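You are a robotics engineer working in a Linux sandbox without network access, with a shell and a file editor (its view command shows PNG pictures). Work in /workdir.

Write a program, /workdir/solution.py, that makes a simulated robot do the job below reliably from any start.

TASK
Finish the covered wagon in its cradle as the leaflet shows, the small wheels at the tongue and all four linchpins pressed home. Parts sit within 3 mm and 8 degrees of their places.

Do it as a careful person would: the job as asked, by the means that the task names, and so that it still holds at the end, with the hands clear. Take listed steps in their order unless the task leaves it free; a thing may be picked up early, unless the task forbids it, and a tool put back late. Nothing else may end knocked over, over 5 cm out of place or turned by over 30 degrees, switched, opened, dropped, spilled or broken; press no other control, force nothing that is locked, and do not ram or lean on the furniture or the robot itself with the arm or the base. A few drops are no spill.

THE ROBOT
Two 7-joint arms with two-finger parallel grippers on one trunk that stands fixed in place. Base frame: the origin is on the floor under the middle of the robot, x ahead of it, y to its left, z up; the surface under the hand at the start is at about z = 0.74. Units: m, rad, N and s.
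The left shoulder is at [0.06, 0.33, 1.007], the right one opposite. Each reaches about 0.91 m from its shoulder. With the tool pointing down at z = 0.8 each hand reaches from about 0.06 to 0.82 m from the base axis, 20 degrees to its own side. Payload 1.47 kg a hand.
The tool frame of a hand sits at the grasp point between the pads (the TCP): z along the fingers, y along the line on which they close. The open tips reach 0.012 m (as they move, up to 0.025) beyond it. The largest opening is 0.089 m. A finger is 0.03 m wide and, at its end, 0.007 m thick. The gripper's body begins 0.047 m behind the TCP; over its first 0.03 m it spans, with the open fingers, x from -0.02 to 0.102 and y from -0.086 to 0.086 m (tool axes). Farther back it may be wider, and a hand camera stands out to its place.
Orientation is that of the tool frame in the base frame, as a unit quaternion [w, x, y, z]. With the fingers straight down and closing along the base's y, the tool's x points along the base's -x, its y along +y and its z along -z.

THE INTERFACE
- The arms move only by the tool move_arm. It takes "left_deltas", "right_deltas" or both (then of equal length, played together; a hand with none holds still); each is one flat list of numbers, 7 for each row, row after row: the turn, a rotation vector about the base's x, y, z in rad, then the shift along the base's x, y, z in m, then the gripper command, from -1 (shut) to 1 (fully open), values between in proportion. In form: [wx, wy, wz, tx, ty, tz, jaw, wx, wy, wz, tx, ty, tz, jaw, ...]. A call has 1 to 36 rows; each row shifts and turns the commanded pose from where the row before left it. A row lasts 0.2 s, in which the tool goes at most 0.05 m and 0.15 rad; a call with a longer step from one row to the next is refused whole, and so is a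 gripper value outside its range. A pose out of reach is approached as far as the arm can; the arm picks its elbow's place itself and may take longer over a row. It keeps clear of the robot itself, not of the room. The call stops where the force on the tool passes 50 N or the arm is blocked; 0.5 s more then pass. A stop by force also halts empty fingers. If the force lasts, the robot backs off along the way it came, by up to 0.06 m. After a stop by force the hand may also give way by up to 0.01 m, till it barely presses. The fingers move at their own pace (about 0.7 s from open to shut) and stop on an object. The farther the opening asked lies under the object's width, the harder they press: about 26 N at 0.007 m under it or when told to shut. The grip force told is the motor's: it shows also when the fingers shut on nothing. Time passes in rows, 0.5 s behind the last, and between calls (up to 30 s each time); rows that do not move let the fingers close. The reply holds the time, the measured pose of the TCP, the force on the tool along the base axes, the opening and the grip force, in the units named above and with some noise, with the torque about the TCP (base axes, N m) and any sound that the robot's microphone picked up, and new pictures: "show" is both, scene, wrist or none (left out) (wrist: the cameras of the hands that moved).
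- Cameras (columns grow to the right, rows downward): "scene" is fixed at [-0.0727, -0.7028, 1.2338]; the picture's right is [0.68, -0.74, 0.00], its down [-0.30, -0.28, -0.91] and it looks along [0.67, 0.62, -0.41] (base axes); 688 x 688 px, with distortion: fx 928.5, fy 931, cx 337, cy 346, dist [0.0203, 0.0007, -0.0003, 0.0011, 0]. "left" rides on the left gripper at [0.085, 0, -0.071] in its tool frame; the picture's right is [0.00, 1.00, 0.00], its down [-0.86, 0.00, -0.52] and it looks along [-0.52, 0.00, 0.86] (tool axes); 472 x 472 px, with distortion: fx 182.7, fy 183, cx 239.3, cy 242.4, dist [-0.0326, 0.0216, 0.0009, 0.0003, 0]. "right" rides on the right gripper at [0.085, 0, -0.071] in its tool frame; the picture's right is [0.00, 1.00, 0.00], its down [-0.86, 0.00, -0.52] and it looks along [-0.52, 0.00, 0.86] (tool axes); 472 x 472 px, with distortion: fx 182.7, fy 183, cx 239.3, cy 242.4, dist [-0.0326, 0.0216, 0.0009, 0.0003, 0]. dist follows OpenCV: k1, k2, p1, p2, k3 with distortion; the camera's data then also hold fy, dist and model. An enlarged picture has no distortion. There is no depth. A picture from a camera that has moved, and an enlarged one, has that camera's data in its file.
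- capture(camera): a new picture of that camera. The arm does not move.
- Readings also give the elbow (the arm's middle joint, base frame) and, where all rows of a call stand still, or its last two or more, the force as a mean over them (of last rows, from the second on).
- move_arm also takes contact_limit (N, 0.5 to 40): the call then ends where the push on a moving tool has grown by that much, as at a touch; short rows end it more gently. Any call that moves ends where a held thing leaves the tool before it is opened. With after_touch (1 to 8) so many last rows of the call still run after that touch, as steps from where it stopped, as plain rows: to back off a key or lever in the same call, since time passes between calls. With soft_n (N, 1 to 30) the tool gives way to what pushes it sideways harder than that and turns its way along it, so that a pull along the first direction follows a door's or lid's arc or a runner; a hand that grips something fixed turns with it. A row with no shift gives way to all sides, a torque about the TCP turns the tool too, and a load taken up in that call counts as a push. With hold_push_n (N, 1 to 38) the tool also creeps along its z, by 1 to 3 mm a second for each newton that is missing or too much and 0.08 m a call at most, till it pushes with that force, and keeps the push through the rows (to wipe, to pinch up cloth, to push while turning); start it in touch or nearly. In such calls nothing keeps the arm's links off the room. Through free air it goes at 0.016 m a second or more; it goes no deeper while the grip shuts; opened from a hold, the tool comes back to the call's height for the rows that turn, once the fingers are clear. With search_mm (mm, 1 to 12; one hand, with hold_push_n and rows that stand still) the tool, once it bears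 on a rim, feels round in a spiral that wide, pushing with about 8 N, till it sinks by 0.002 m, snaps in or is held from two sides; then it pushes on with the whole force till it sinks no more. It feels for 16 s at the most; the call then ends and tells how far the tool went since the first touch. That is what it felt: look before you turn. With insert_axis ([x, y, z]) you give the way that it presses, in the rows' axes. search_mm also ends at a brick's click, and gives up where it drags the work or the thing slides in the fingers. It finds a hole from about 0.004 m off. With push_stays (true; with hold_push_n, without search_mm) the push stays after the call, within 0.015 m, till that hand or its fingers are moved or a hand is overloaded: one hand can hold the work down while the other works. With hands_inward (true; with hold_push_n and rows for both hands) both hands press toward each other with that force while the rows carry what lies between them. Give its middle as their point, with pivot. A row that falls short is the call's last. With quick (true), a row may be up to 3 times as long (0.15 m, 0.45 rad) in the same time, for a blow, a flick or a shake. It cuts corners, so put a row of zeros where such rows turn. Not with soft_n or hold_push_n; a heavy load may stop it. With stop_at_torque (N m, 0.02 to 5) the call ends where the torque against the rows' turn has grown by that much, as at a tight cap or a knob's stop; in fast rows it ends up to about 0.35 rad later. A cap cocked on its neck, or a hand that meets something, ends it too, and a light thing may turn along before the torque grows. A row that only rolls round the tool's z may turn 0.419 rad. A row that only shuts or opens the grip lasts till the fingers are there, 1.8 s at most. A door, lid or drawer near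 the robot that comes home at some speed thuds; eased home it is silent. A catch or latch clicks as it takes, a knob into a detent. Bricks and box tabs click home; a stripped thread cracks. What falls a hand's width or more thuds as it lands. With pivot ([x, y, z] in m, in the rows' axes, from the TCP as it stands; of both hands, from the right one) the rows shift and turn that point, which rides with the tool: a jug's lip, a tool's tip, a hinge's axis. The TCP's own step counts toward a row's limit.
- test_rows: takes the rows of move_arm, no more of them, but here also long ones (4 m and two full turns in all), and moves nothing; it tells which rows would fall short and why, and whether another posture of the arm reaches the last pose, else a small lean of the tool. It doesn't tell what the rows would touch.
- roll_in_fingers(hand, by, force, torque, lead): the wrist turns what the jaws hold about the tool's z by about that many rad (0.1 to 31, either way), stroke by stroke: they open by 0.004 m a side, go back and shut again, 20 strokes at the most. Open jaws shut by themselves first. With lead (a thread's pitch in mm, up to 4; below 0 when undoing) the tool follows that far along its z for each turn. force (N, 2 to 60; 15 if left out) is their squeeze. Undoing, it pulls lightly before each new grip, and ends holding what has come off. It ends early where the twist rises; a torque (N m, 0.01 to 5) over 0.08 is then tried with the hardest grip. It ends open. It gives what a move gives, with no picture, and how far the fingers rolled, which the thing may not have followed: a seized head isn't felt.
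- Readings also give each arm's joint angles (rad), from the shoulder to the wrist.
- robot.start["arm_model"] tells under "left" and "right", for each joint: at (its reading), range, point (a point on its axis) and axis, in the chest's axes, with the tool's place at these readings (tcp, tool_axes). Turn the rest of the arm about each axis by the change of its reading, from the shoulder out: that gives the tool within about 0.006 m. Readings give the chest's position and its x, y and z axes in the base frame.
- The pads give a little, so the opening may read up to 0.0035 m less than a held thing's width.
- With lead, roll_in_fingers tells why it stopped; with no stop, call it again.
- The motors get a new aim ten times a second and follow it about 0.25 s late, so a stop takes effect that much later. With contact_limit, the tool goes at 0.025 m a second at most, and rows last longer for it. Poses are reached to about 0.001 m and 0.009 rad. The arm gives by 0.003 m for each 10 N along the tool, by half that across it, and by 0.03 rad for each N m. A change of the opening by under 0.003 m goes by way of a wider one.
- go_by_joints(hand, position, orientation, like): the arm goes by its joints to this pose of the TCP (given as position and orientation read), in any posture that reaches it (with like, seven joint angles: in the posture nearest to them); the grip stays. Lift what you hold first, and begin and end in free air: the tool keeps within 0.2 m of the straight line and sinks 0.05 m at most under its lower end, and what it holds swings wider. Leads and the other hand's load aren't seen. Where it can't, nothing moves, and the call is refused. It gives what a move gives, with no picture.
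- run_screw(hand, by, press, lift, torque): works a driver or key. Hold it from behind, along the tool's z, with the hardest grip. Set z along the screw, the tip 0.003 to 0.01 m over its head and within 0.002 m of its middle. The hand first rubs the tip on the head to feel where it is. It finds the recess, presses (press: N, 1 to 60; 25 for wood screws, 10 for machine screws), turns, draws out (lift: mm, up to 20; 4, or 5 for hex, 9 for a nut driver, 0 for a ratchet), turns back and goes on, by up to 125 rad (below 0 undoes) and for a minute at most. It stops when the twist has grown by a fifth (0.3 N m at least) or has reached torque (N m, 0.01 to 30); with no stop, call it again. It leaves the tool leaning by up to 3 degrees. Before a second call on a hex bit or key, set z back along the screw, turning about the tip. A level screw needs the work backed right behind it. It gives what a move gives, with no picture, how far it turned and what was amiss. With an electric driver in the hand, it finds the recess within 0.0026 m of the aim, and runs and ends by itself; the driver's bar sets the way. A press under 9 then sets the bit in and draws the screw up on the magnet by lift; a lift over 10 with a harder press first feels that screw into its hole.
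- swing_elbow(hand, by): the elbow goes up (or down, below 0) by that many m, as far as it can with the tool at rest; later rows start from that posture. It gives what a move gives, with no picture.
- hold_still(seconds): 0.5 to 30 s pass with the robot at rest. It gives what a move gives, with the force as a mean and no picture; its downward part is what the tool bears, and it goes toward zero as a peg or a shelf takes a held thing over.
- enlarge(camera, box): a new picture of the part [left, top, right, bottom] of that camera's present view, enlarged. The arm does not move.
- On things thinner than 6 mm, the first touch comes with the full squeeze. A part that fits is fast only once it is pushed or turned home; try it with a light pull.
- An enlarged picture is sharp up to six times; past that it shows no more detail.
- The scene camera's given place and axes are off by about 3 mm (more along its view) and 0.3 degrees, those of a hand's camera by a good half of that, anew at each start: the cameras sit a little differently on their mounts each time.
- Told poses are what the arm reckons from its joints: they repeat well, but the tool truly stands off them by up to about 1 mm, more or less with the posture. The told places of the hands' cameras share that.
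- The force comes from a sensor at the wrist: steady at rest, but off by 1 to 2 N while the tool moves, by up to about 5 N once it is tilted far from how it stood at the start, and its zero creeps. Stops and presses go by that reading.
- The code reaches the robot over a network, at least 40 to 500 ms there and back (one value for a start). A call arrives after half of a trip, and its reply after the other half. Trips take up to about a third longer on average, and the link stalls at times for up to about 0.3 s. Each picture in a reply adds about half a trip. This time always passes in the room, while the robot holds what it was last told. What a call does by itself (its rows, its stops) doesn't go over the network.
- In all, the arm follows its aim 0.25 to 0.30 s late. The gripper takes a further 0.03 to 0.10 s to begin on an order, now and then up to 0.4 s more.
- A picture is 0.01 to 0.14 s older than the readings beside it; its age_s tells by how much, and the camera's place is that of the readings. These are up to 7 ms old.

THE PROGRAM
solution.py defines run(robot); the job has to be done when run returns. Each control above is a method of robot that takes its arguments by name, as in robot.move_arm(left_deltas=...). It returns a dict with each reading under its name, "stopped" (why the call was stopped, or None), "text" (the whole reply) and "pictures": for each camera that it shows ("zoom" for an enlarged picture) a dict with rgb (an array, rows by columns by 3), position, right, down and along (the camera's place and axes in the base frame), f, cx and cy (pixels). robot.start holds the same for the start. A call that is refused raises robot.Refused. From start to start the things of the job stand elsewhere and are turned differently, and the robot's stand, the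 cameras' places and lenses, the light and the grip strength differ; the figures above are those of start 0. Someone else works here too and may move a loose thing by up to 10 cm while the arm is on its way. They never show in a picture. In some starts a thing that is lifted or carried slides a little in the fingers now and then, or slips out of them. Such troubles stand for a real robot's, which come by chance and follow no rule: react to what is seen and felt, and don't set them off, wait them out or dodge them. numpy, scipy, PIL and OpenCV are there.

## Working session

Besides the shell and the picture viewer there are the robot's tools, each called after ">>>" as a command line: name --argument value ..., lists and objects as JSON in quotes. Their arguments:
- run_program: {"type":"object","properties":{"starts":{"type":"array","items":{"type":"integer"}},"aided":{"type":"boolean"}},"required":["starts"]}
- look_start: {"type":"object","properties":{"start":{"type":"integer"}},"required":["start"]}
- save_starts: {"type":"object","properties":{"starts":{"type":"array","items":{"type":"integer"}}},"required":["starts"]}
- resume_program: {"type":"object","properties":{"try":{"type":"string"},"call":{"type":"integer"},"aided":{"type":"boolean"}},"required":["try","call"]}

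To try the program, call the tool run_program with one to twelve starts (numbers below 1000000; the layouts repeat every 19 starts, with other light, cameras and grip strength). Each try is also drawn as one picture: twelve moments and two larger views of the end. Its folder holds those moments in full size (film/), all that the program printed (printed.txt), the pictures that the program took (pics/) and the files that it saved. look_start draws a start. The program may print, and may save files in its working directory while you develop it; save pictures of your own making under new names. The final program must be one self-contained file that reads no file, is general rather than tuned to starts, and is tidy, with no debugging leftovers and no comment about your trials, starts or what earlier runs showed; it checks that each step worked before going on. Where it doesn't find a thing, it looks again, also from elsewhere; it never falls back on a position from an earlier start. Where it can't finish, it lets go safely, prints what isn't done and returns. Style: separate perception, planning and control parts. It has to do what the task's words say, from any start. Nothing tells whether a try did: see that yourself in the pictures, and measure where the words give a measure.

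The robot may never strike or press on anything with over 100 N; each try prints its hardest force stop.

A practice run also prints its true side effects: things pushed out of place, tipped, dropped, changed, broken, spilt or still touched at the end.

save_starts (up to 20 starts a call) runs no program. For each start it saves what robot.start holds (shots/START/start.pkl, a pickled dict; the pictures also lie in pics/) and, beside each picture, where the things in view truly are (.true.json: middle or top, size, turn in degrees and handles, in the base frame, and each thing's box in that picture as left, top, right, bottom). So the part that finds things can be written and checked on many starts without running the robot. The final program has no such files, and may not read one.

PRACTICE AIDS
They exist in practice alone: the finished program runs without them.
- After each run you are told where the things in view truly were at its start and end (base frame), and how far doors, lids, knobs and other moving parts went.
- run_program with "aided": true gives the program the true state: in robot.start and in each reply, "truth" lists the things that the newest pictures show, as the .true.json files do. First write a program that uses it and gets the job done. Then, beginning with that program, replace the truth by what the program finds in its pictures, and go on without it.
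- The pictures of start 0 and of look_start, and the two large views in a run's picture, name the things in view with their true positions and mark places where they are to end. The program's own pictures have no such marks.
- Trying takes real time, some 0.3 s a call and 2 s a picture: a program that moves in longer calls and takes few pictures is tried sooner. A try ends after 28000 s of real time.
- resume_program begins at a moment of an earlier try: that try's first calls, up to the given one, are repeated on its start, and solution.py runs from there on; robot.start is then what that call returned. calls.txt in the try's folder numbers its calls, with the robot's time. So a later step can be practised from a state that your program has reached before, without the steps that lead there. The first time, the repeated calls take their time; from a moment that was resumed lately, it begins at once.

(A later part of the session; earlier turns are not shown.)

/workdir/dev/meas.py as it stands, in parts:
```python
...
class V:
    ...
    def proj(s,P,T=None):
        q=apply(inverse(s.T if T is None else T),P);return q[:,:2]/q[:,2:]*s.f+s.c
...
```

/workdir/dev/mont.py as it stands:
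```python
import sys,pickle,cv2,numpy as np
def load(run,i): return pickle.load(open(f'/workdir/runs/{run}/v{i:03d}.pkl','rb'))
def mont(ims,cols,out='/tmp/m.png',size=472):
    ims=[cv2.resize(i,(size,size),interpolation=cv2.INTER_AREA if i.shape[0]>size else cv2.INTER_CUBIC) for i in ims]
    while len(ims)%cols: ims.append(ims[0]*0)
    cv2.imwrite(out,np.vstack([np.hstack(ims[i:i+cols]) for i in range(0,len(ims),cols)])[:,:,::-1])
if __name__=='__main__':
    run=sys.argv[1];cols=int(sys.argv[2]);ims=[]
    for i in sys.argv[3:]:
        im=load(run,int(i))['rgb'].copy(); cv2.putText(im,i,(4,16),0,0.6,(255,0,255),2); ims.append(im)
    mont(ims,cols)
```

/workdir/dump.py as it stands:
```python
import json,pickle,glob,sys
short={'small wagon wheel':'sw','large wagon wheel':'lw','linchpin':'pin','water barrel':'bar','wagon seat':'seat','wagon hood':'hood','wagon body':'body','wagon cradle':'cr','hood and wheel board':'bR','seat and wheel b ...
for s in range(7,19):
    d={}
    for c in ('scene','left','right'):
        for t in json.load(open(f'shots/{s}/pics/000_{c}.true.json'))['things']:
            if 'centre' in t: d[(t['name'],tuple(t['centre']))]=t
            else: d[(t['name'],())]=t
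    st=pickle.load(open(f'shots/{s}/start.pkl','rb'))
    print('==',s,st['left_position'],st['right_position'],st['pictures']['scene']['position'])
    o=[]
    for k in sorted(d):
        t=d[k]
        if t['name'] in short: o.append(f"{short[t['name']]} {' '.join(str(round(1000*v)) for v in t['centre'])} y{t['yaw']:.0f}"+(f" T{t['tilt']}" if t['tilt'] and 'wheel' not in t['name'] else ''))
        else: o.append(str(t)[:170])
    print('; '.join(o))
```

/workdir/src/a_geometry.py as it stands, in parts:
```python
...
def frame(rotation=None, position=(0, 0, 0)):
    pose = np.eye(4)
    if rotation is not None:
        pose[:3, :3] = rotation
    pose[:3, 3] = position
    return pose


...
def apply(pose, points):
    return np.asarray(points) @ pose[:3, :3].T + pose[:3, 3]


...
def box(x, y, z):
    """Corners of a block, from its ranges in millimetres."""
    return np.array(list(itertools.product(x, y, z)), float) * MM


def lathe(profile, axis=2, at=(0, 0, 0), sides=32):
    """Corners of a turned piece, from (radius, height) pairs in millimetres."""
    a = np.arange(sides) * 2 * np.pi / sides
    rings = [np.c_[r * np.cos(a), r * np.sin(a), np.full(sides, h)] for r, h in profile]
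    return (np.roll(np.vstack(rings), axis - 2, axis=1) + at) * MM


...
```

View /workdir/start0/pics/000_scene.png

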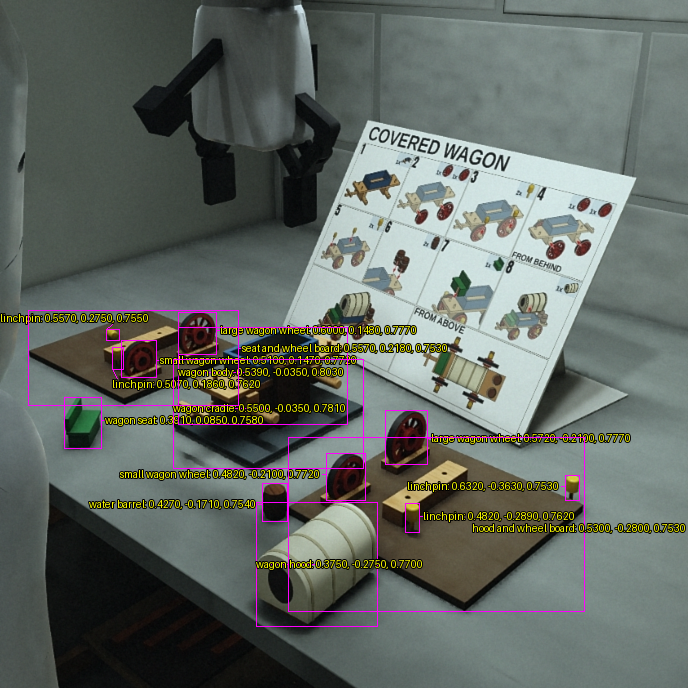

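```bash
cd /workdir; sed -i 's/range(7,19)/range(0,19)/' dump.py; python3 dump.py | cut -c1-620; python3 -c "
import json
d=json.load(open('shots/0/pics/000_scene.true.json'))
for t in d['things'][:3]: print(t)"
```

```text
== 0 [0.349, 0.1771, 1.1065] [0.4373, -0.1512, 1.0364] [-0.0727 -0.7028  1.2338]
bR 530 -280 753 y-90; lw 572 -210 777 y-180; lw 600 148 777 y-180; pin 482 -289 762 y135; pin 507 186 762 y-128; pin 557 275 755 y-12 T90; pin 632 -363 753 y52; bL 557 218 753 y-89; sw 482 -210 772 y-2; sw 510 147 772 y2; body 539 -35 803 y-90; cr 550 -35 781 y-90; hood 375 -275 770 y95; seat 391 85 758 y42; bar 427 -171 754 y66; bar 587 63 754 y-171
== 1 [0.3454, 0.1835, 1.117] [0.3602, -0.1542, 1.0911] [ 0.0663 -1.0068  1.1944]
bR 530 -330 753 y-90; lw 572 -260 777 y-180; lw 573 72 777 y-174; pin 438 -350 762 y-136; pin 444 111 762 y44; pin 536 -336 762 y16; pin 601 185 762 y-79; bL 523 136 753 y-83; sw 482 -260 772 y-2; sw 484 61 772 y8; body 539 -85 803 y-90; cr 550 -85 781 y-90; hood 460 -529 770 y158; seat 415 306 758 y132; bar 499 205 763 y-10; bar 703 -276 754 y62
== 2 [0.4211, 0.2974, 1.0554] [0.3882, -0.0503, 1.0709] [ 0.183  -0.771   1.2468]
bR 443 -249 753 y-91; lw 476 194 777 y172; lw 487 -180 777 y179; pin 315 -203 753 y-110; pin 317 209 753 y123; pin 444 229 762 y-63; pin 466 -205 762 y-178; bL 443 268 753 y-97; sw 387 205 772 y-6; sw 397 -178 772 y-3; body 439 15 803 y-90; cr 450 15 781 y-90; hood 282 -291 770 y-148; seat 340 114 758 y177; bar 335 -118 754 y34; bar 440 314 763 y-116
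== 3 [0.4088, 0.2169, 1.0431] [0.3668, -0.1369, 1.1041] [ 0.1084 -0.8361  1.1107]
bR 445 -246 753 y-90; lw 482 142 777 y179; lw 487 -176 777 y-180; pin 379 214 762 y0; pin 395 -318 762 y-140; pin 510 218 762 y-43; pin 532 -251 762 y-47; bL 441 212 753 y-91; sw 392 143 772 y1; sw 397 -176 772 y-2; body 439 -35 803 y-90; cr 450 -35 781 y-90; hood 288 -348 767 y3 T90; seat 366 73 758 y-114; bar 267 1 754 y-61; bar 327 -223 754 y-8
== 4 [0.3454, 0.1834, 1.1237] [0.384, -0.0771, 1.1232] [-0.0352 -0.0083  1.4903]
bR 451 -246 753 y-85; lw 477 132 777 y180; lw 487 -173 777 y-175; pin 377 192 762 y-111; pin 417 -269 762 y-104; pin 497 171 762 y178; pin 525 -322 762 y145; bL 435 202 753 y-90; sw 387 132 772 y2; sw 397 -181 772 y4; body 439 -35 803 y-90; cr 450 -35 781 y-90; hood 279 -392 770 y117; seat 300 311 753 y77 T86; bar 431 -321 763 y116; bar 507 64 754 y87
== 5 [0.3658, 0.1397, 1.0993] [0.3383, -0.1974, 1.1277] [-0.1145 -1.2131  1.4679]
bR 422 -359 753 y-104; lw 472 90 777 y179; lw 480 -302 777 y165; pin 324 219 753 y-111; pin 406 -312 762 y19; pin 417 224 762 y90; pin 521 -349 762 y11; bL 430 160 753 y-90; sw 382 90 772 y2; sw 393 -280 772 y-12; body 439 -85 803 y-90; cr 450 -85 781 y-90; hood 520 -474 776 y42 T8; seat 272 -52 758 y-145; bar 357 -315 763 y179; bar 595 294 754 y-102
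== 6 [0.3819, 0.3501, 1.0828] [0.3853, -0.0702, 1.117] [ 0.078  -0.8173  1.2592]
bR 480 -230 753 y-90; lw 522 -160 777 y-179; lw 523 179 777 y175; pin 407 -228 762 y-105; pin 481 315 755 y1 T90; pin 559 -193 762 y-88; pin 588 267 753 y157; bL 486 252 753 y-94; sw 432 -160 772 y-2; sw 433 186 772 y-3; body 489 15 803 y-90; cr 500 15 781 y-90; hood 442 -399 770 y82; seat 450 451 758 y-51; bar 452 294 763 y176; bar 643 -243 754 y173
== 7 [0.3817, 0.2617, 1.068] [0.3801, -0.0944, 1.0829] [-0.0125 -0.6804  1.2244]
lw 722 90 777 y179; lw 725 -236 777 y180; pin 552 148 753 y12; pin 610 -400 762 y151; pin 708 148 765 y-90; pin 731 -383 762 y-179; sw 632 90 772 y2; sw 635 -235 772 y-2; body 689 -85 803 y-90; hood 521 -231 770 y-33; seat 521 243 758 y-173; bar 535 -65 754 y96; bar 809 152 754 y-85
== 8 [0.3446, 0.186, 1.1056] [0.459, -0.6578, 1.1168] [ 0.3264 -0.1978  1.929 ]
lw 672 -210 777 y179; lw 672 140 777 y179; pin 532 232 753 y-142; pin 626 -311 762 y12; pin 658 198 765 y-90; pin 767 -275 753 y-112; {'name': 'mitre gauge', 'centre': [0.517, -0.78, 0.87], 'size': [0.3, 0.019, 0.019], 'yaw': -90.0, 'tilt': 0, 'foot_top_z': [0.86, 0.879], 'box': [96, 216, 255, 225]}; {'name': 'mitre gauge head', 'centre': [0.517, -0.729, 0.885], 'handles': [[0.457, -0.746, 0.905]], 'moves': 'turns', 'axis': [0.0, 0.0, 1.0], 'pivot': [0.517, -0.72, 0.8; {'name': 'mitre lock knob', 'centre': [0.517, -0.72, 0.927], 'handles': [[0.517, -0.72, 0.942]], 'moves': 'turns', 'axis': [0.0, 0.0, 1.0], 'pivot
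== 9 [0.4162, 0.3347, 1.1077] [0.3858, -0.0668, 1.1105] [-0.1847 -1.0953  1.4653]
lw 472 140 777 y179; lw 483 -258 777 y-178; pin 351 179 762 y-121; pin 388 -351 762 y-77; pin 509 223 762 y138; pin 541 -294 753 y135; bL 430 210 753 y-90; sw 382 140 772 y2; sw 393 -263 772 y7; body 439 -35 803 y-90; cr 450 -35 781 y-90; hood 523 -383 779 y83; {'name': 'wagon leaflet', 'centre': [0.736, -0.025, 0.873], 'size': [0.42, 0.193, 0.265], 'yaw': -90.0, 'tilt': 0, 'foot_top_z': [0.74, 1.005], 'box': [165, 264, 343, 382; seat 583 330 758 y141; bar 255 -59 754 y130; bar 285 1 754 y60
== 10 [0.3951, 0.2417, 1.0968] [0.3858, -0.0665, 1.0991] [ 0.056  -0.6819  1.1201]
bR 532 -225 753 y-90; lw 575 -155 777 y-180; lw 603 194 777 y-170; pin 476 -252 762 y143; pin 498 306 755 y-177 T90; pin 520 312 762 y24; pin 637 -193 753 y36; bL 550 255 753 y-80; sw 485 -155 772 y-2; sw 515 178 772 y11; body 539 15 803 y-90; cr 550 15 781 y-90; hood 378 -119 770 y-36; seat 447 347 765 y121 T18; bar 368 -242 754 y-75; bar 542 112 754 y176
== 11 [0.4175, 0.2007, 1.0393] [0.4442, -0.1302, 1.052] [-0.2077 -1.4718  1.5493]
bR 430 -280 753 y-90; lw 472 -210 777 y-179; lw 472 103 777 y171; pin 316 -269 753 y25; pin 439 268 762 y153; pin 478 -240 755 y1 T90; pin 518 218 762 y-176; bL 442 178 753 y-99; sw 382 -210 772 y-2; sw 383 117 772 y-8; body 439 -35 803 y-90; cr 450 -35 781 y-90; hood 644 -329 770 y164; seat 384 233 767 y-164; bar 257 -52 754 y134; bar 368 -261 763 y179
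== 12 [0.3663, 0.138, 1.1152] [0.3667, -0.1369, 1.1252] [ 0.1855 -0.8917  1.2845]
lw 622 -260 777 y179; lw 622 90 777 y180; pin 436 -287 753 y-155; pin 509 194 762 y124; pin 608 -318 765 y-90; pin 674 210 762 y82; bL 580 160 753 y-90; sw 532 -260 772 y2; sw 532 90 772 y2; body 589 -85 803 y-90; cr 600 -85 781 y-90; hood 504 -469 775 y-14 T7; seat 721 83 758 y-135; bar 436 -210 754 y146 T180; bar 441 222 754 y-9
== 13 [0.4494, 0.281, 1.0402] [0.448, -0.1147, 1.0495] [ 0.2233 -1.2072  1.3885]
bR 480 -330 753 y-90; lw 522 -260 777 y178; lw 522 90 777 y179; pin 443 124 762 y39; pin 444 -337 762 y69; pin 500 125 762 y179 T180; pin 590 -396 753 y9; bL 480 160 753 y-90; sw 432 -260 772 y6; sw 432 90 772 y2; body 489 -85 803 y-90; cr 500 -85 781 y-90; hood 485 -420 779 y77; seat 455 305 758 y-107; bar 321 -106 754 y-63; bar 550 183 763 y179
== 14 [0.4076, 0.2202, 1.1373] [0.3809, -0.092, 1.0923] [-0.1455 -1.2562  1.1514]
lw 622 -260 777 y-180; lw 633 81 777 y177; pin 493 124 753 y21; pin 578 -369 762 y111; pin 652 183 762 y-167; pin 673 -357 762 y-169; bL 595 153 753 y-93; sw 532 -260 772 y-2; sw 543 85 772 y-1; body 589 -85 803 y-90; cr 600 -85 781 y-90; hood 573 -498 770 y-133; seat 524 320 758 y72; bar 414 -126 754 y16; bar 732 335 754 y-113
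== 15 [0.5163, 0.368, 1.0411] [0.4476, -0.1182, 1.0594] [ 0.1696 -0.7579  1.193 ]
bR 590 -272 753 y-88; lw 629 150 777 y-179; lw 630 -201 777 y-178; pin 497 -223 762 y103; pin 578 240 762 y8; pin 640 -281 762 y-38; pin 705 161 753 y-89; bL 584 218 753 y-88; sw 539 147 772 y3; sw 540 -204 772 y0; body 589 -35 803 y-90; cr 600 -35 781 y-90; hood 436 -306 770 y80; seat 492 187 767 y-163; bar 413 -97 754 y140; bar 561 289 763 y-168
== 16 [0.3982, 0.2344, 1.1078] [0.3822, -0.0872, 1.1412] [ 0.3492 -1.3322  1.3351]
lw 522 -260 777 y180; lw 522 90 777 y179; pin 366 -295 753 y7; pin 403 171 762 y71; pin 506 219 762 y-91; pin 532 -340 762 y61; bL 480 160 753 y-90; sw 432 -260 772 y1; sw 432 90 772 y2; body 489 -85 803 y-90; cr 500 -85 781 y-90; hood 562 -464 774 y67 T16; seat 554 154 767 y-70; bar 331 -100 754 y-170; bar 555 22 754 y-138
== 17 [0.3784, 0.2671, 1.0662] [0.4448, -0.1288, 1.036] [ 0.1964 -0.875   1.1411]
bR 487 -206 753 y-89; lw 522 190 777 y179; lw 527 -135 777 y-180; pin 391 -272 753 y10; pin 481 219 762 y-124; pin 515 -193 765 y-89; pin 607 222 753 y-49; bL 480 260 753 y-90; sw 432 190 772 y2; sw 437 -137 772 y6; body 489 15 803 y-90; cr 500 15 781 y-90; hood 598 -292 777 y83 T10; seat 325 145 758 y25; bar 372 -219 754 y106; bar 544 128 754 y-6
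== 18 [0.3373, 0.2006, 1.1403] [0.3664, -0.1382, 1.0857] [ 0.1848 -0.8542  1.2404]
bR 538 -321 753 y-93; lw 584 -253 777 y177; lw 588 103 777 y178; pin 454 124 762 y-173; pin 474 -342 762 y22; pin 520 188 762 y-169; pin 639 -316 753 y-73; bL 547 174 753 y-91; sw 494 -248 772 y-5; sw 498 105 772 y0; body 539 -35 803 y-90; cr 550 -35 781 y-90; hood 372 -206 770 y56; seat 676 373 758 y60; bar 359 175 754 y93; bar 376 -361 754 y-132
{'name': 'small wagon wheel', 'centre': [0.51, 0.147, 0.772], 'size': [0.045, 0.045, 0.014], 'yaw': 2.0, 'tilt': 90, 'foot_top_z': [0.749, 0.794], 'box': [121, 340, 156, 377]}
{'name': 'large wagon wheel', 'centre': [0.6, 0.148, 0.777], 'size': [0.055, 0.055, 0.014], 'yaw': -180.0, 'tilt': 90, 'foot_top_z': [0.749, 0.804], 'box': [178, 312, 216, 354]}
{'name': 'water barrel', 'centre': [0.587, 0.063, 0.754], 'size': [0.023, 0.023, 0.028], 'yaw': -171.0, 'tilt': 0, 'foot_top_z': [0.74, 0.768]}
```

```bash
cd /workdir/dev; python3 - <<'E'
import pickle,cv2,numpy as np
from mont import *
ims=[pickle.load(open(f'../shots/{s}/start.pkl','rb'))['pictures'][h]['rgb'] for s,h in[(0,'right'),(1,'left'),(3,'right'),(5,'left'),(7,'right'),(9,'left'),(12,'right'),(16,'right')]]
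mont(ims,4,'/tmp/m1.png',400)
ims=[load('005_start0',i)['rgb'] for i in(0,3,6,7,9,11,13,21,25,33)]+[load('005_start12',i)['rgb'] for i in(0,1)]
mont(ims,4,'/tmp/m2.png',400)
E
ls ../runs/005_start12 ../runs/006_start0 | head -60
```

```text
../runs/005_start12:
calls.txt
film
film.png
pics
printed.txt
solution.py
v000.pkl
v001.pkl
v002.pkl

../runs/006_start0:
calls.txt
film
film.png
pics
printed.txt
solution.py
v000.pkl
v001.pkl
v002.pkl
v003.pkl
v004.pkl
v005.pkl
v006.pkl
v007.pkl
v008.pkl
v009.pkl
v010.pkl
v011.pkl
v012.pkl
v013.pkl
v014.pkl
```

View /tmp/m1.png

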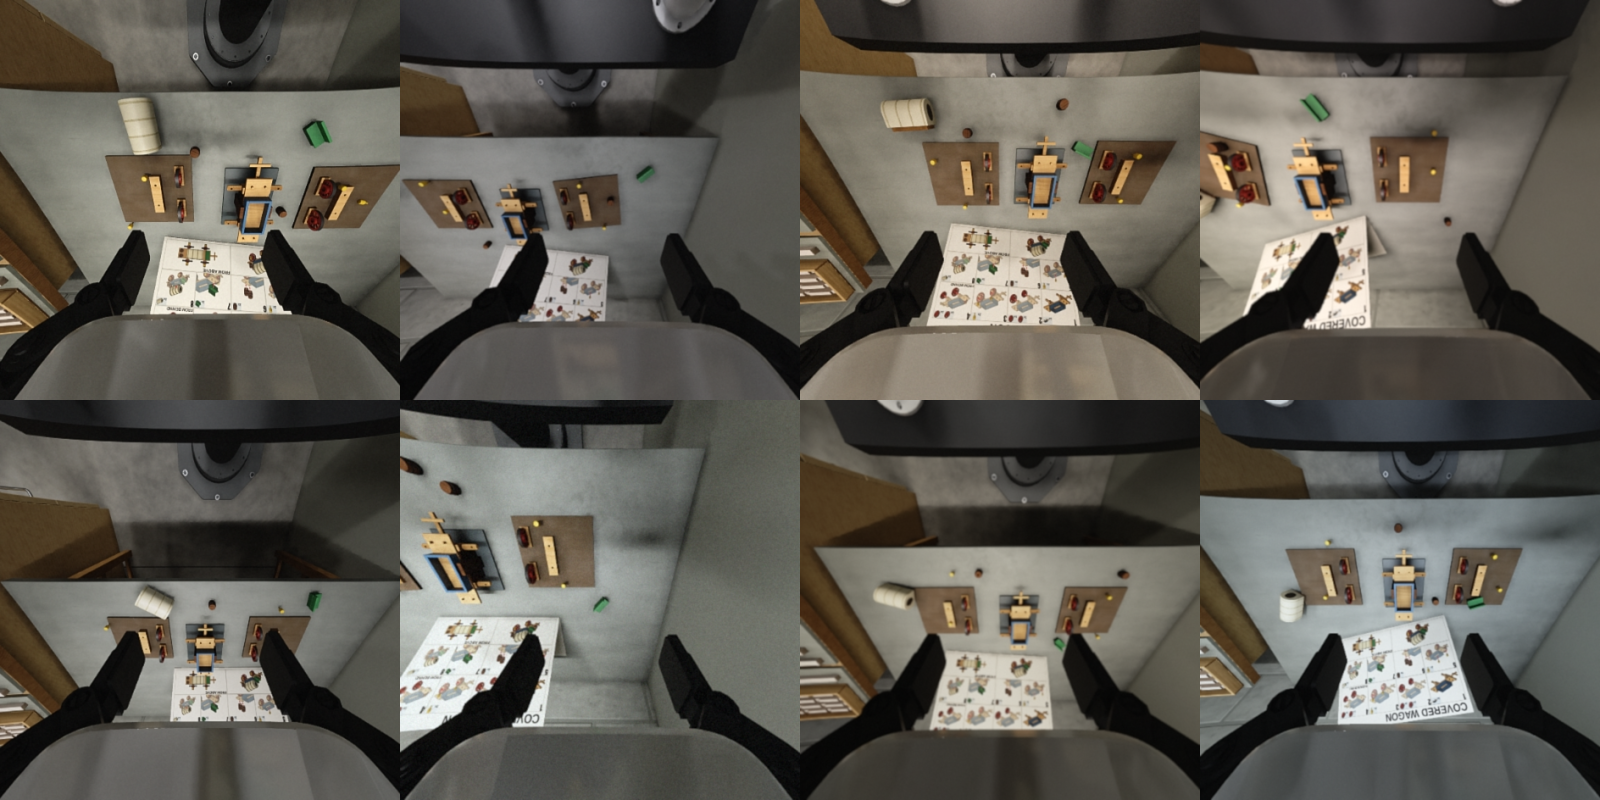

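View /tmp/m2.png

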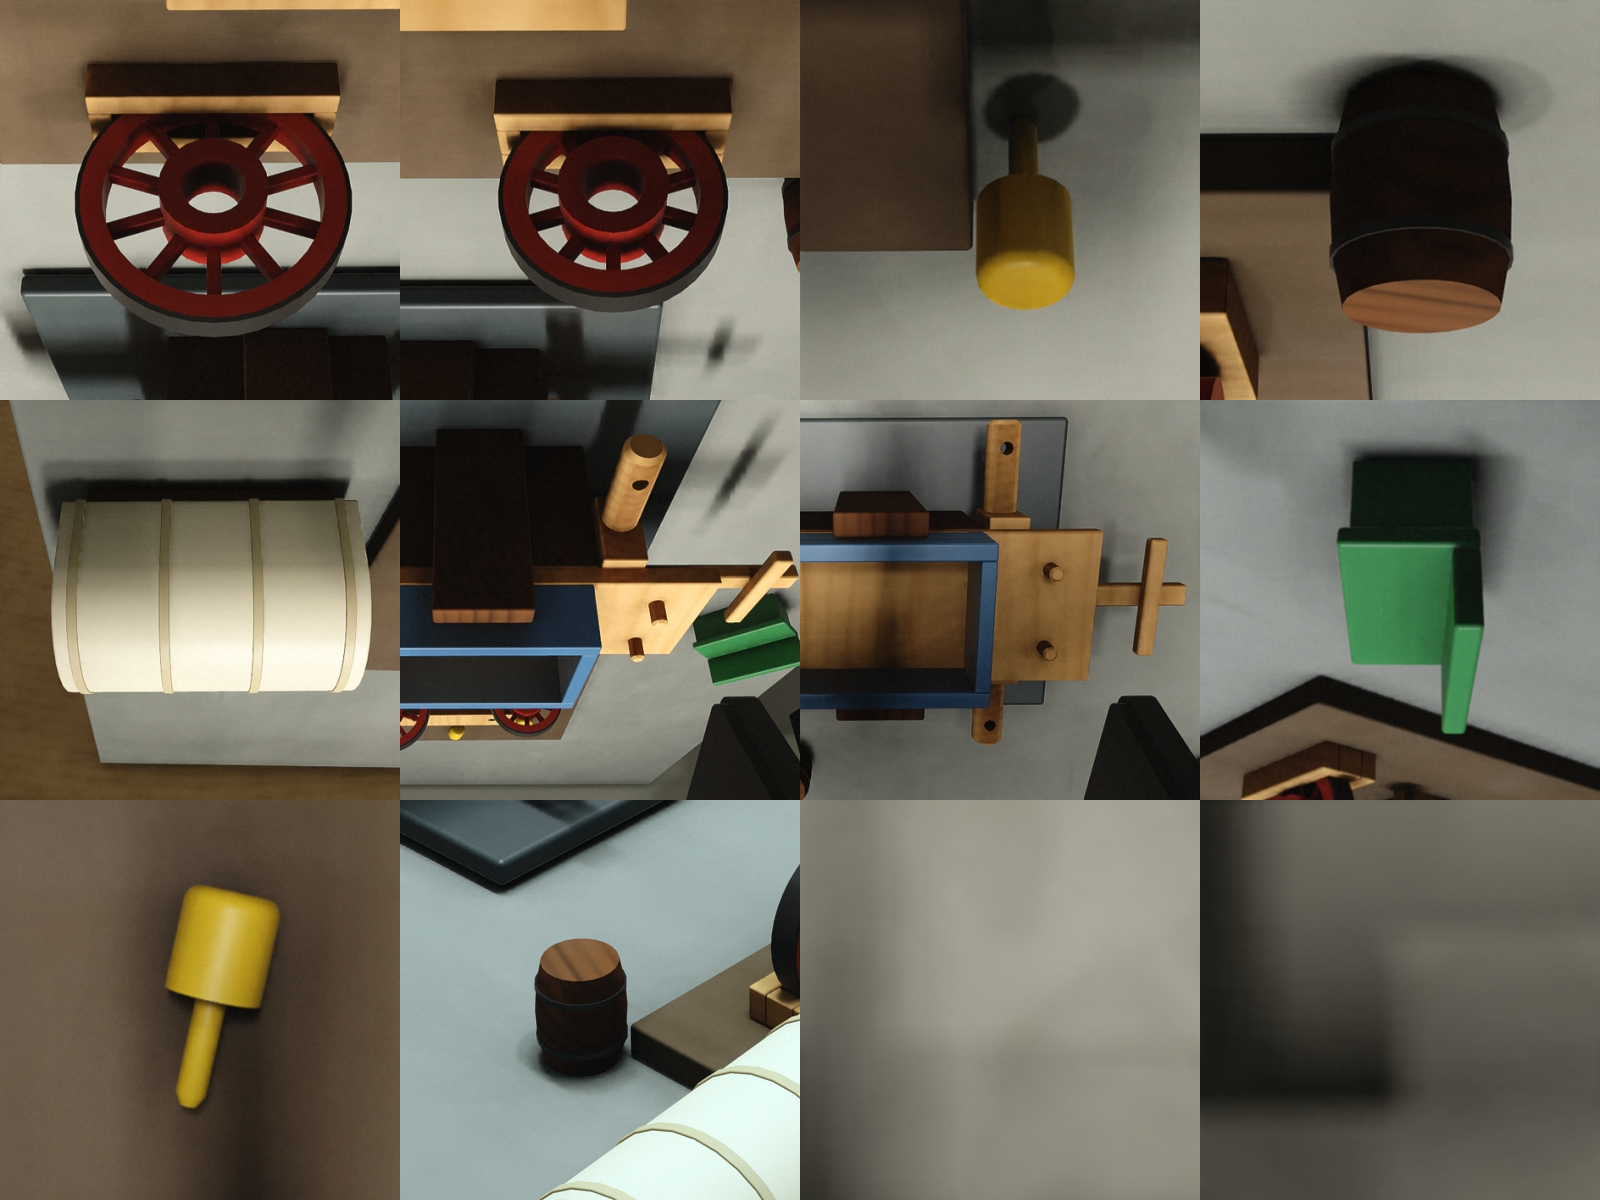

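```bash
cd /workdir; sed -e "s/None \[\]//" -e 's/  */ /g' runs/006_start0/printed.txt | cut -c1-150 | grep -v '^pic' | sed -n '1,20p;36,200p' | sed -e 's/T \[[^]]*\]//' ; head -30 runs/006_start0/calls.txt | cut -c1-150
```

```text
grip [ -67. -186.4 47.3] F [0.2, 0.0, 0.1]  w 0.0455 25.3 
lift [ -67.3 -186.4 78.1] F [0.1, -0.1, -0.1]  w 0.0455 25.7 
rest [-49.7 -85.7 60.5] F [0.3, 0.0, 0.1]  w 0.0455 25.5 
in [-49.9 -80.6 60.4] F [0.1, -0.1, 0.0]  w 0.0455 25.9 
in [-49.7 -76.2 60.7] F [0.3, -0.1, 0.0]  w 0.0455 25.9 
in [-49.8 -71.6 60.6] F [0.2, 0.0, 0.0]  w 0.0455 25.5 
in [-49.9 -66.6 60.7] F [0.1, -0.3, -0.3]  w 0.0455 26.0 
in [-50.1 -61.6 60.5] F [0.2, -0.1, 0.0]  w 0.0455 25.8 
in [-49.7 -56.9 60.6] F [0.1, -0.1, -0.1]  w 0.0455 25.8 
in [-49.5 -52.6 60.4] F [0.1, -0.3, -0.4]  w 0.0455 26.0 
in [-50.1 -49. 60.7] F [-0.4, -2.9, 0.7]  w 0.0455 26.0 
 TRUTH small wagon wheel [-50. -38. 45.] 1.0 90
open [-52.7 -48.7 59.8] F [-6.4, -4.1, 1.9]  w 0.0504 0.0 
 TRUTH small wagon wheel [-50. -38. 44.] 0.0 90
 TRUTH wagon body [-11. 0. 63.] -90.0 0
grip [ 22.1 -186.8 51.2] F [0.1, 0.0, 0.4]  w 0.0552 25.7 
lift [ 22.1 -186.8 81.7] F [0.0, 0.1, 0.0]  w 0.0552 25.1 
rest [ 45.1 -84.7 64.6] F [0.2, 0.0, -0.1]  w 0.0552 25.6 
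in [ 45.4 -80.3 64.6] F [0.2, 0.1, -0.1]  w 0.0552 25.8 
in [ 44.9 -75.4 64.8] F [0.4, 0.2, 0.0]  w 0.0552 26.1 
in [-50.1 -61.3 89. ] F [-1.5, 1.0, 2.1]  w 0.0121 25.6 
in [-49.9 -61.4 87.7] F [-0.9, 0.2, 2.8]  w 0.0121 25.7 
in [-50.2 -61.5 85.2] F [-0.2, 0.1, 2.1]  w 0.0121 25.6 
in [-50. -61.2 83.9] F [-0.6, -0.5, 3.7]  w 0.0121 25.8 
in [-50.1 -61.1 83.2] F [-1.3, -0.8, 5.2]  w 0.0121 26.0 
in [-49.9 -60.9 82.1] F [-1.8, -0.9, 6.5]  w 0.0121 25.7 
in [-49.9 -61. 79.8] F [-1.3, 1.1, 5.5]  w 0.0121 26.3 
in [-50. -60.8 77.6] F [-1.7, 0.6, 6.7]  w 0.0121 26.0 None ['heard: snap']
in [-49.9 -60.7 77.3] F [-2.8, 0.0, 9.5]  w 0.0121 26.0 
in [-49.9 -60.4 77.1] F [-3.0, -1.4, 11.8]  w 0.0121 25.6 
in [-50. -60.2 75.8] F [-4.8, -1.3, 13.9]  w 0.0121 26.1 
 TRUTH linchpin [-50. -53. 49.] 136.0 2
 TRUTH wagon body [-11. 0. 64.] -90.0 2
open [-50.4 -60.2 76. ] F [0.1, -0.1, -0.2]  w 0.0196 0.2 
 TRUTH linchpin [-50. -53. 50.] 136.0 0
grip [ 81.7 -335.6 41.2] F [0.0, -0.2, 0.4]  w 0.0121 26.3 
lift [ 81.3 -335.7 81.3] F [-0.3, -0.4, 0.3]  w 0.0121 25.8 
rest [ 44.5 -62.3 99. ] F [0.0, -0.2, 0.3]  w 0.0121 26.0 
in [ 44.4 -62.4 97. ] F [-0.1, -0.1, 0.2]  w 0.0121 26.0 
in [ 44.4 -62. 94.7] F [-0.5, 0.1, 0.3]  w 0.0121 25.6 
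in [ 44.1 -62.1 93.1] F [-0.4, 0.1, 1.5]  w 0.0121 25.8 
in [ 44.2 -62. 91.9] F [-0.4, 0.1, 2.7]  w 0.0121 25.8 
in [ 44.3 -61.6 89. ] F [0.1, 0.4, 1.8]  w 0.0121 26.0 
in [ 44.3 -61.5 88.5] F [-0.6, 0.1, 2.9]  w 0.0121 25.6 
in [ 44.3 -60.9 87.1] F [-1.4, 0.5, 4.0]  w 0.0121 26.1 
in [ 44.4 -60.9 86.3] F [-1.6, 1.0, 5.8]  w 0.0121 26.1 
in [ 44.5 -60.9 85.3] F [-2.1, 0.6, 7.1]  w 0.0121 25.5 
in [ 44.5 -60.6 82.5] F [-1.7, 0.9, 5.6]  w 0.0121 26.3 None ['heard: snap']
in [ 44.7 -60.7 81.3] F [-2.6, 0.2, 7.5]  w 0.0121 26.0 
in [ 44.8 -60.4 81. ] F [-4.0, -0.4, 9.9]  w 0.0121 25.8 
in [ 44.8 -60.4 80.8] F [-3.8, 0.0, 12.3]  w 0.0121 26.6 
 TRUTH linchpin [ 45. -53. 53.] 53.0 2
 TRUTH wagon body [-11. 0. 65.] -90.0 3
open [ 45. -60.2 80.5] F [0.0, 0.0, 0.4]  w 0.0196 0.0 
 TRUTH linchpin [ 44. -53. 54.] 53.0 2
grip [-123. -135.6 41.2] F [-0.3, 0.1, 0.4]  w 0.0229 25.6 
rest [ 82.3 -14.9 119.2] F [0.0, -0.1, 0.0]  w 0.0229 25.4 
in [ 82.1 -14.7 117.3] F [0.1, -0.1, 0.2]  w 0.0229 26.3 
in [ 82.4 -14.3 115.9] F [-0.1, 0.7, 1.4]  w 0.0229 26.4 
in [ 82.3 -14.5 113.7] F [0.1, 0.1, 0.2]  w 0.0229 25.6 
in [ 82.1 -14.4 112. ] F [0.0, 0.0, 0.4]  w 0.0229 26.1 
in [ 82.2 -14.4 110. ] F [-0.1, 0.0, 0.3]  w 0.0229 25.9 
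in [ 82.1 -14.3 108.4] F [0.1, 0.1, 1.6]  w 0.0229 25.8 
in [ 82.8 -14.2 107.1] F [0.1, -0.1, 3.4]  w 0.0229 26.0 
in [ 82.7 -14.3 107.1] F [-0.1, 0.2, 4.8]  w 0.0229 26.0 
in [ 83. -14.2 106.9] F [-1.4, -0.2, 8.0]  w 0.0229 26.0 
 TRUTH water barrel [ 83. -15. 80.] 66.0 0
 TRUTH water barrel [ 83. -15. 79.] 66.0 3
grip [-174.9 -239.9 40.3] F [-0.2, 0.2, 0.3]  w 0.0539 25.9 
rest [ 5.5 -0.5 131.6] F [0.1, 0.1, -0.6]  w 0.0539 25.7 
in [ 5.6 -0.2 129.6] F [0.4, 0.4, 0.1]  w 0.0539 25.7 
in [ 5.6 0.1 129.3] F [-0.9, -0.1, 3.2]  w 0.0539 25.7 
in [ 5.6 0. 125.5] F [-0.2, 0.2, -0.4]  w 0.0539 26.1 
in [ 5.6 -0.2 123.1] F [0.0, 0.0, -0.7]  w 0.0539 26.1 
in [ 5.7 -0.2 121.5] F [0.0, -0.1, -0.4]  w 0.0539 25.9 
in [ 5.7 -0.1 121.3] F [-1.4, -1.0, 3.5]  w 0.0539 26.0 
in [ 5.8 0. 121.3] F [-2.1, -1.3, 5.3]  w 0.0539 25.5 
in [ 5.8 0.1 121.2] F [-3.7, -2.2, 8.4]  w 0.0539 26.5 
in [ 5.9 0.3 121.2] F [-5.2, -3.3, 11.5]  w 0.0539 26.2 
 TRUTH wagon hood [ 6. 0. 111.] 90.0 0
1 2.1 s go_by_joints
2 8.0 s go_by_joints
3 10.0 s move_arm
4 11.7 s move_arm
5 12.9 s move_arm
6 14.7 s move_arm
7 16.1 s move_arm
8 16.4 s enlarge
9 17.8 s move_arm
10 20.1 s move_arm
11 22.1 s move_arm
12 23.4 s move_arm
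13 23.6 s enlarge
14 25.2 s move_arm
15 26.9 s move_arm
16 28.5 s move_arm
17 30.1 s move_arm
18 31.8 s move_arm
19 33.4 s move_arm
20 35.1 s move_arm
21 36.7 s move_arm
22 38.4 s move_arm
23 38.6 s enlarge
24 39.0 s capture
25 40.4 s move_arm
26 41.7 s move_arm
27 43.1 s move_arm
28 43.4 s capture
29 43.8 s capture
30 45.5 s go_by_joints
```

```bash
cd /workdir/dev; cat > g_over.py <<'E'
from meas import *
import pickle
def tip(w): return 12+np.sqrt(55**2-(w/2-9)**2)-42.04
def grip(w):
    h=w/2;t=tip(w);s=[]
    for k in(-1,1):
        m=[1,k,1]
        s+=[box((-16,16),(h,h+6),(t-38,t))*m,box((-16,16),(h+6,h+12),(t-38,t-17))*m,
            np.vstack([box((-16,16),(h,h+14),(t-36,)),box((-16,16),(h,h+36),(t-56,)),box((-16,16),(h,h+42),(t-68,)),box((-16,16),(12,50),(-98,))])*m]
    s+=[np.vstack([box((-20,20),(-30,30),(-47,)),box((-20,36),(-45,45),(-77,)),lathe([(42,-100),(42,-150)],sides=12)*[1,1.2,1]]),box((64,104),(-20,20),(-104,-56)),box((30,90),(-10,10),(-135,-80)),lathe([(45,-150),(45,-290)],sides=12)]
    return s
ims=[]
for s,h in((0,'left'),(7,'right'),(10,'left'),(3,'left'),(15,'left'),(17,'left')):
    st=pickle.load(open(f'../shots/{s}/start.pkl','rb'));v=V(st['pictures']['scene']);q=st[h+'_orientation']
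    T=frame(Rotation.from_quat([*q[1:],q[0]]).as_matrix(),st[h+'_position'])
    im=(255*(v.rgb/255.)**0.6).astype('u1')
    for c in grip(88.9):
        cv2.polylines(im,[cv2.convexHull((v.proj(apply(T,c))*16).astype('i4'))],True,(255,255,0),1,cv2.LINE_AA,4)
    c=v.proj(apply(T,[[0.02,0,-0.07]]))[0].astype(int);print(s,c)
    ims.append(cv2.getRectSubPix(im,(340,340),(float(c[0]),float(c[1]))))
mont(ims,3,size=500)
E
python3 g_over.py
```

```text
0 [-77   2]
7 [190 170]
10 [212 102]
3 [246 107]
15 [255 141]
17 [247 145]
```

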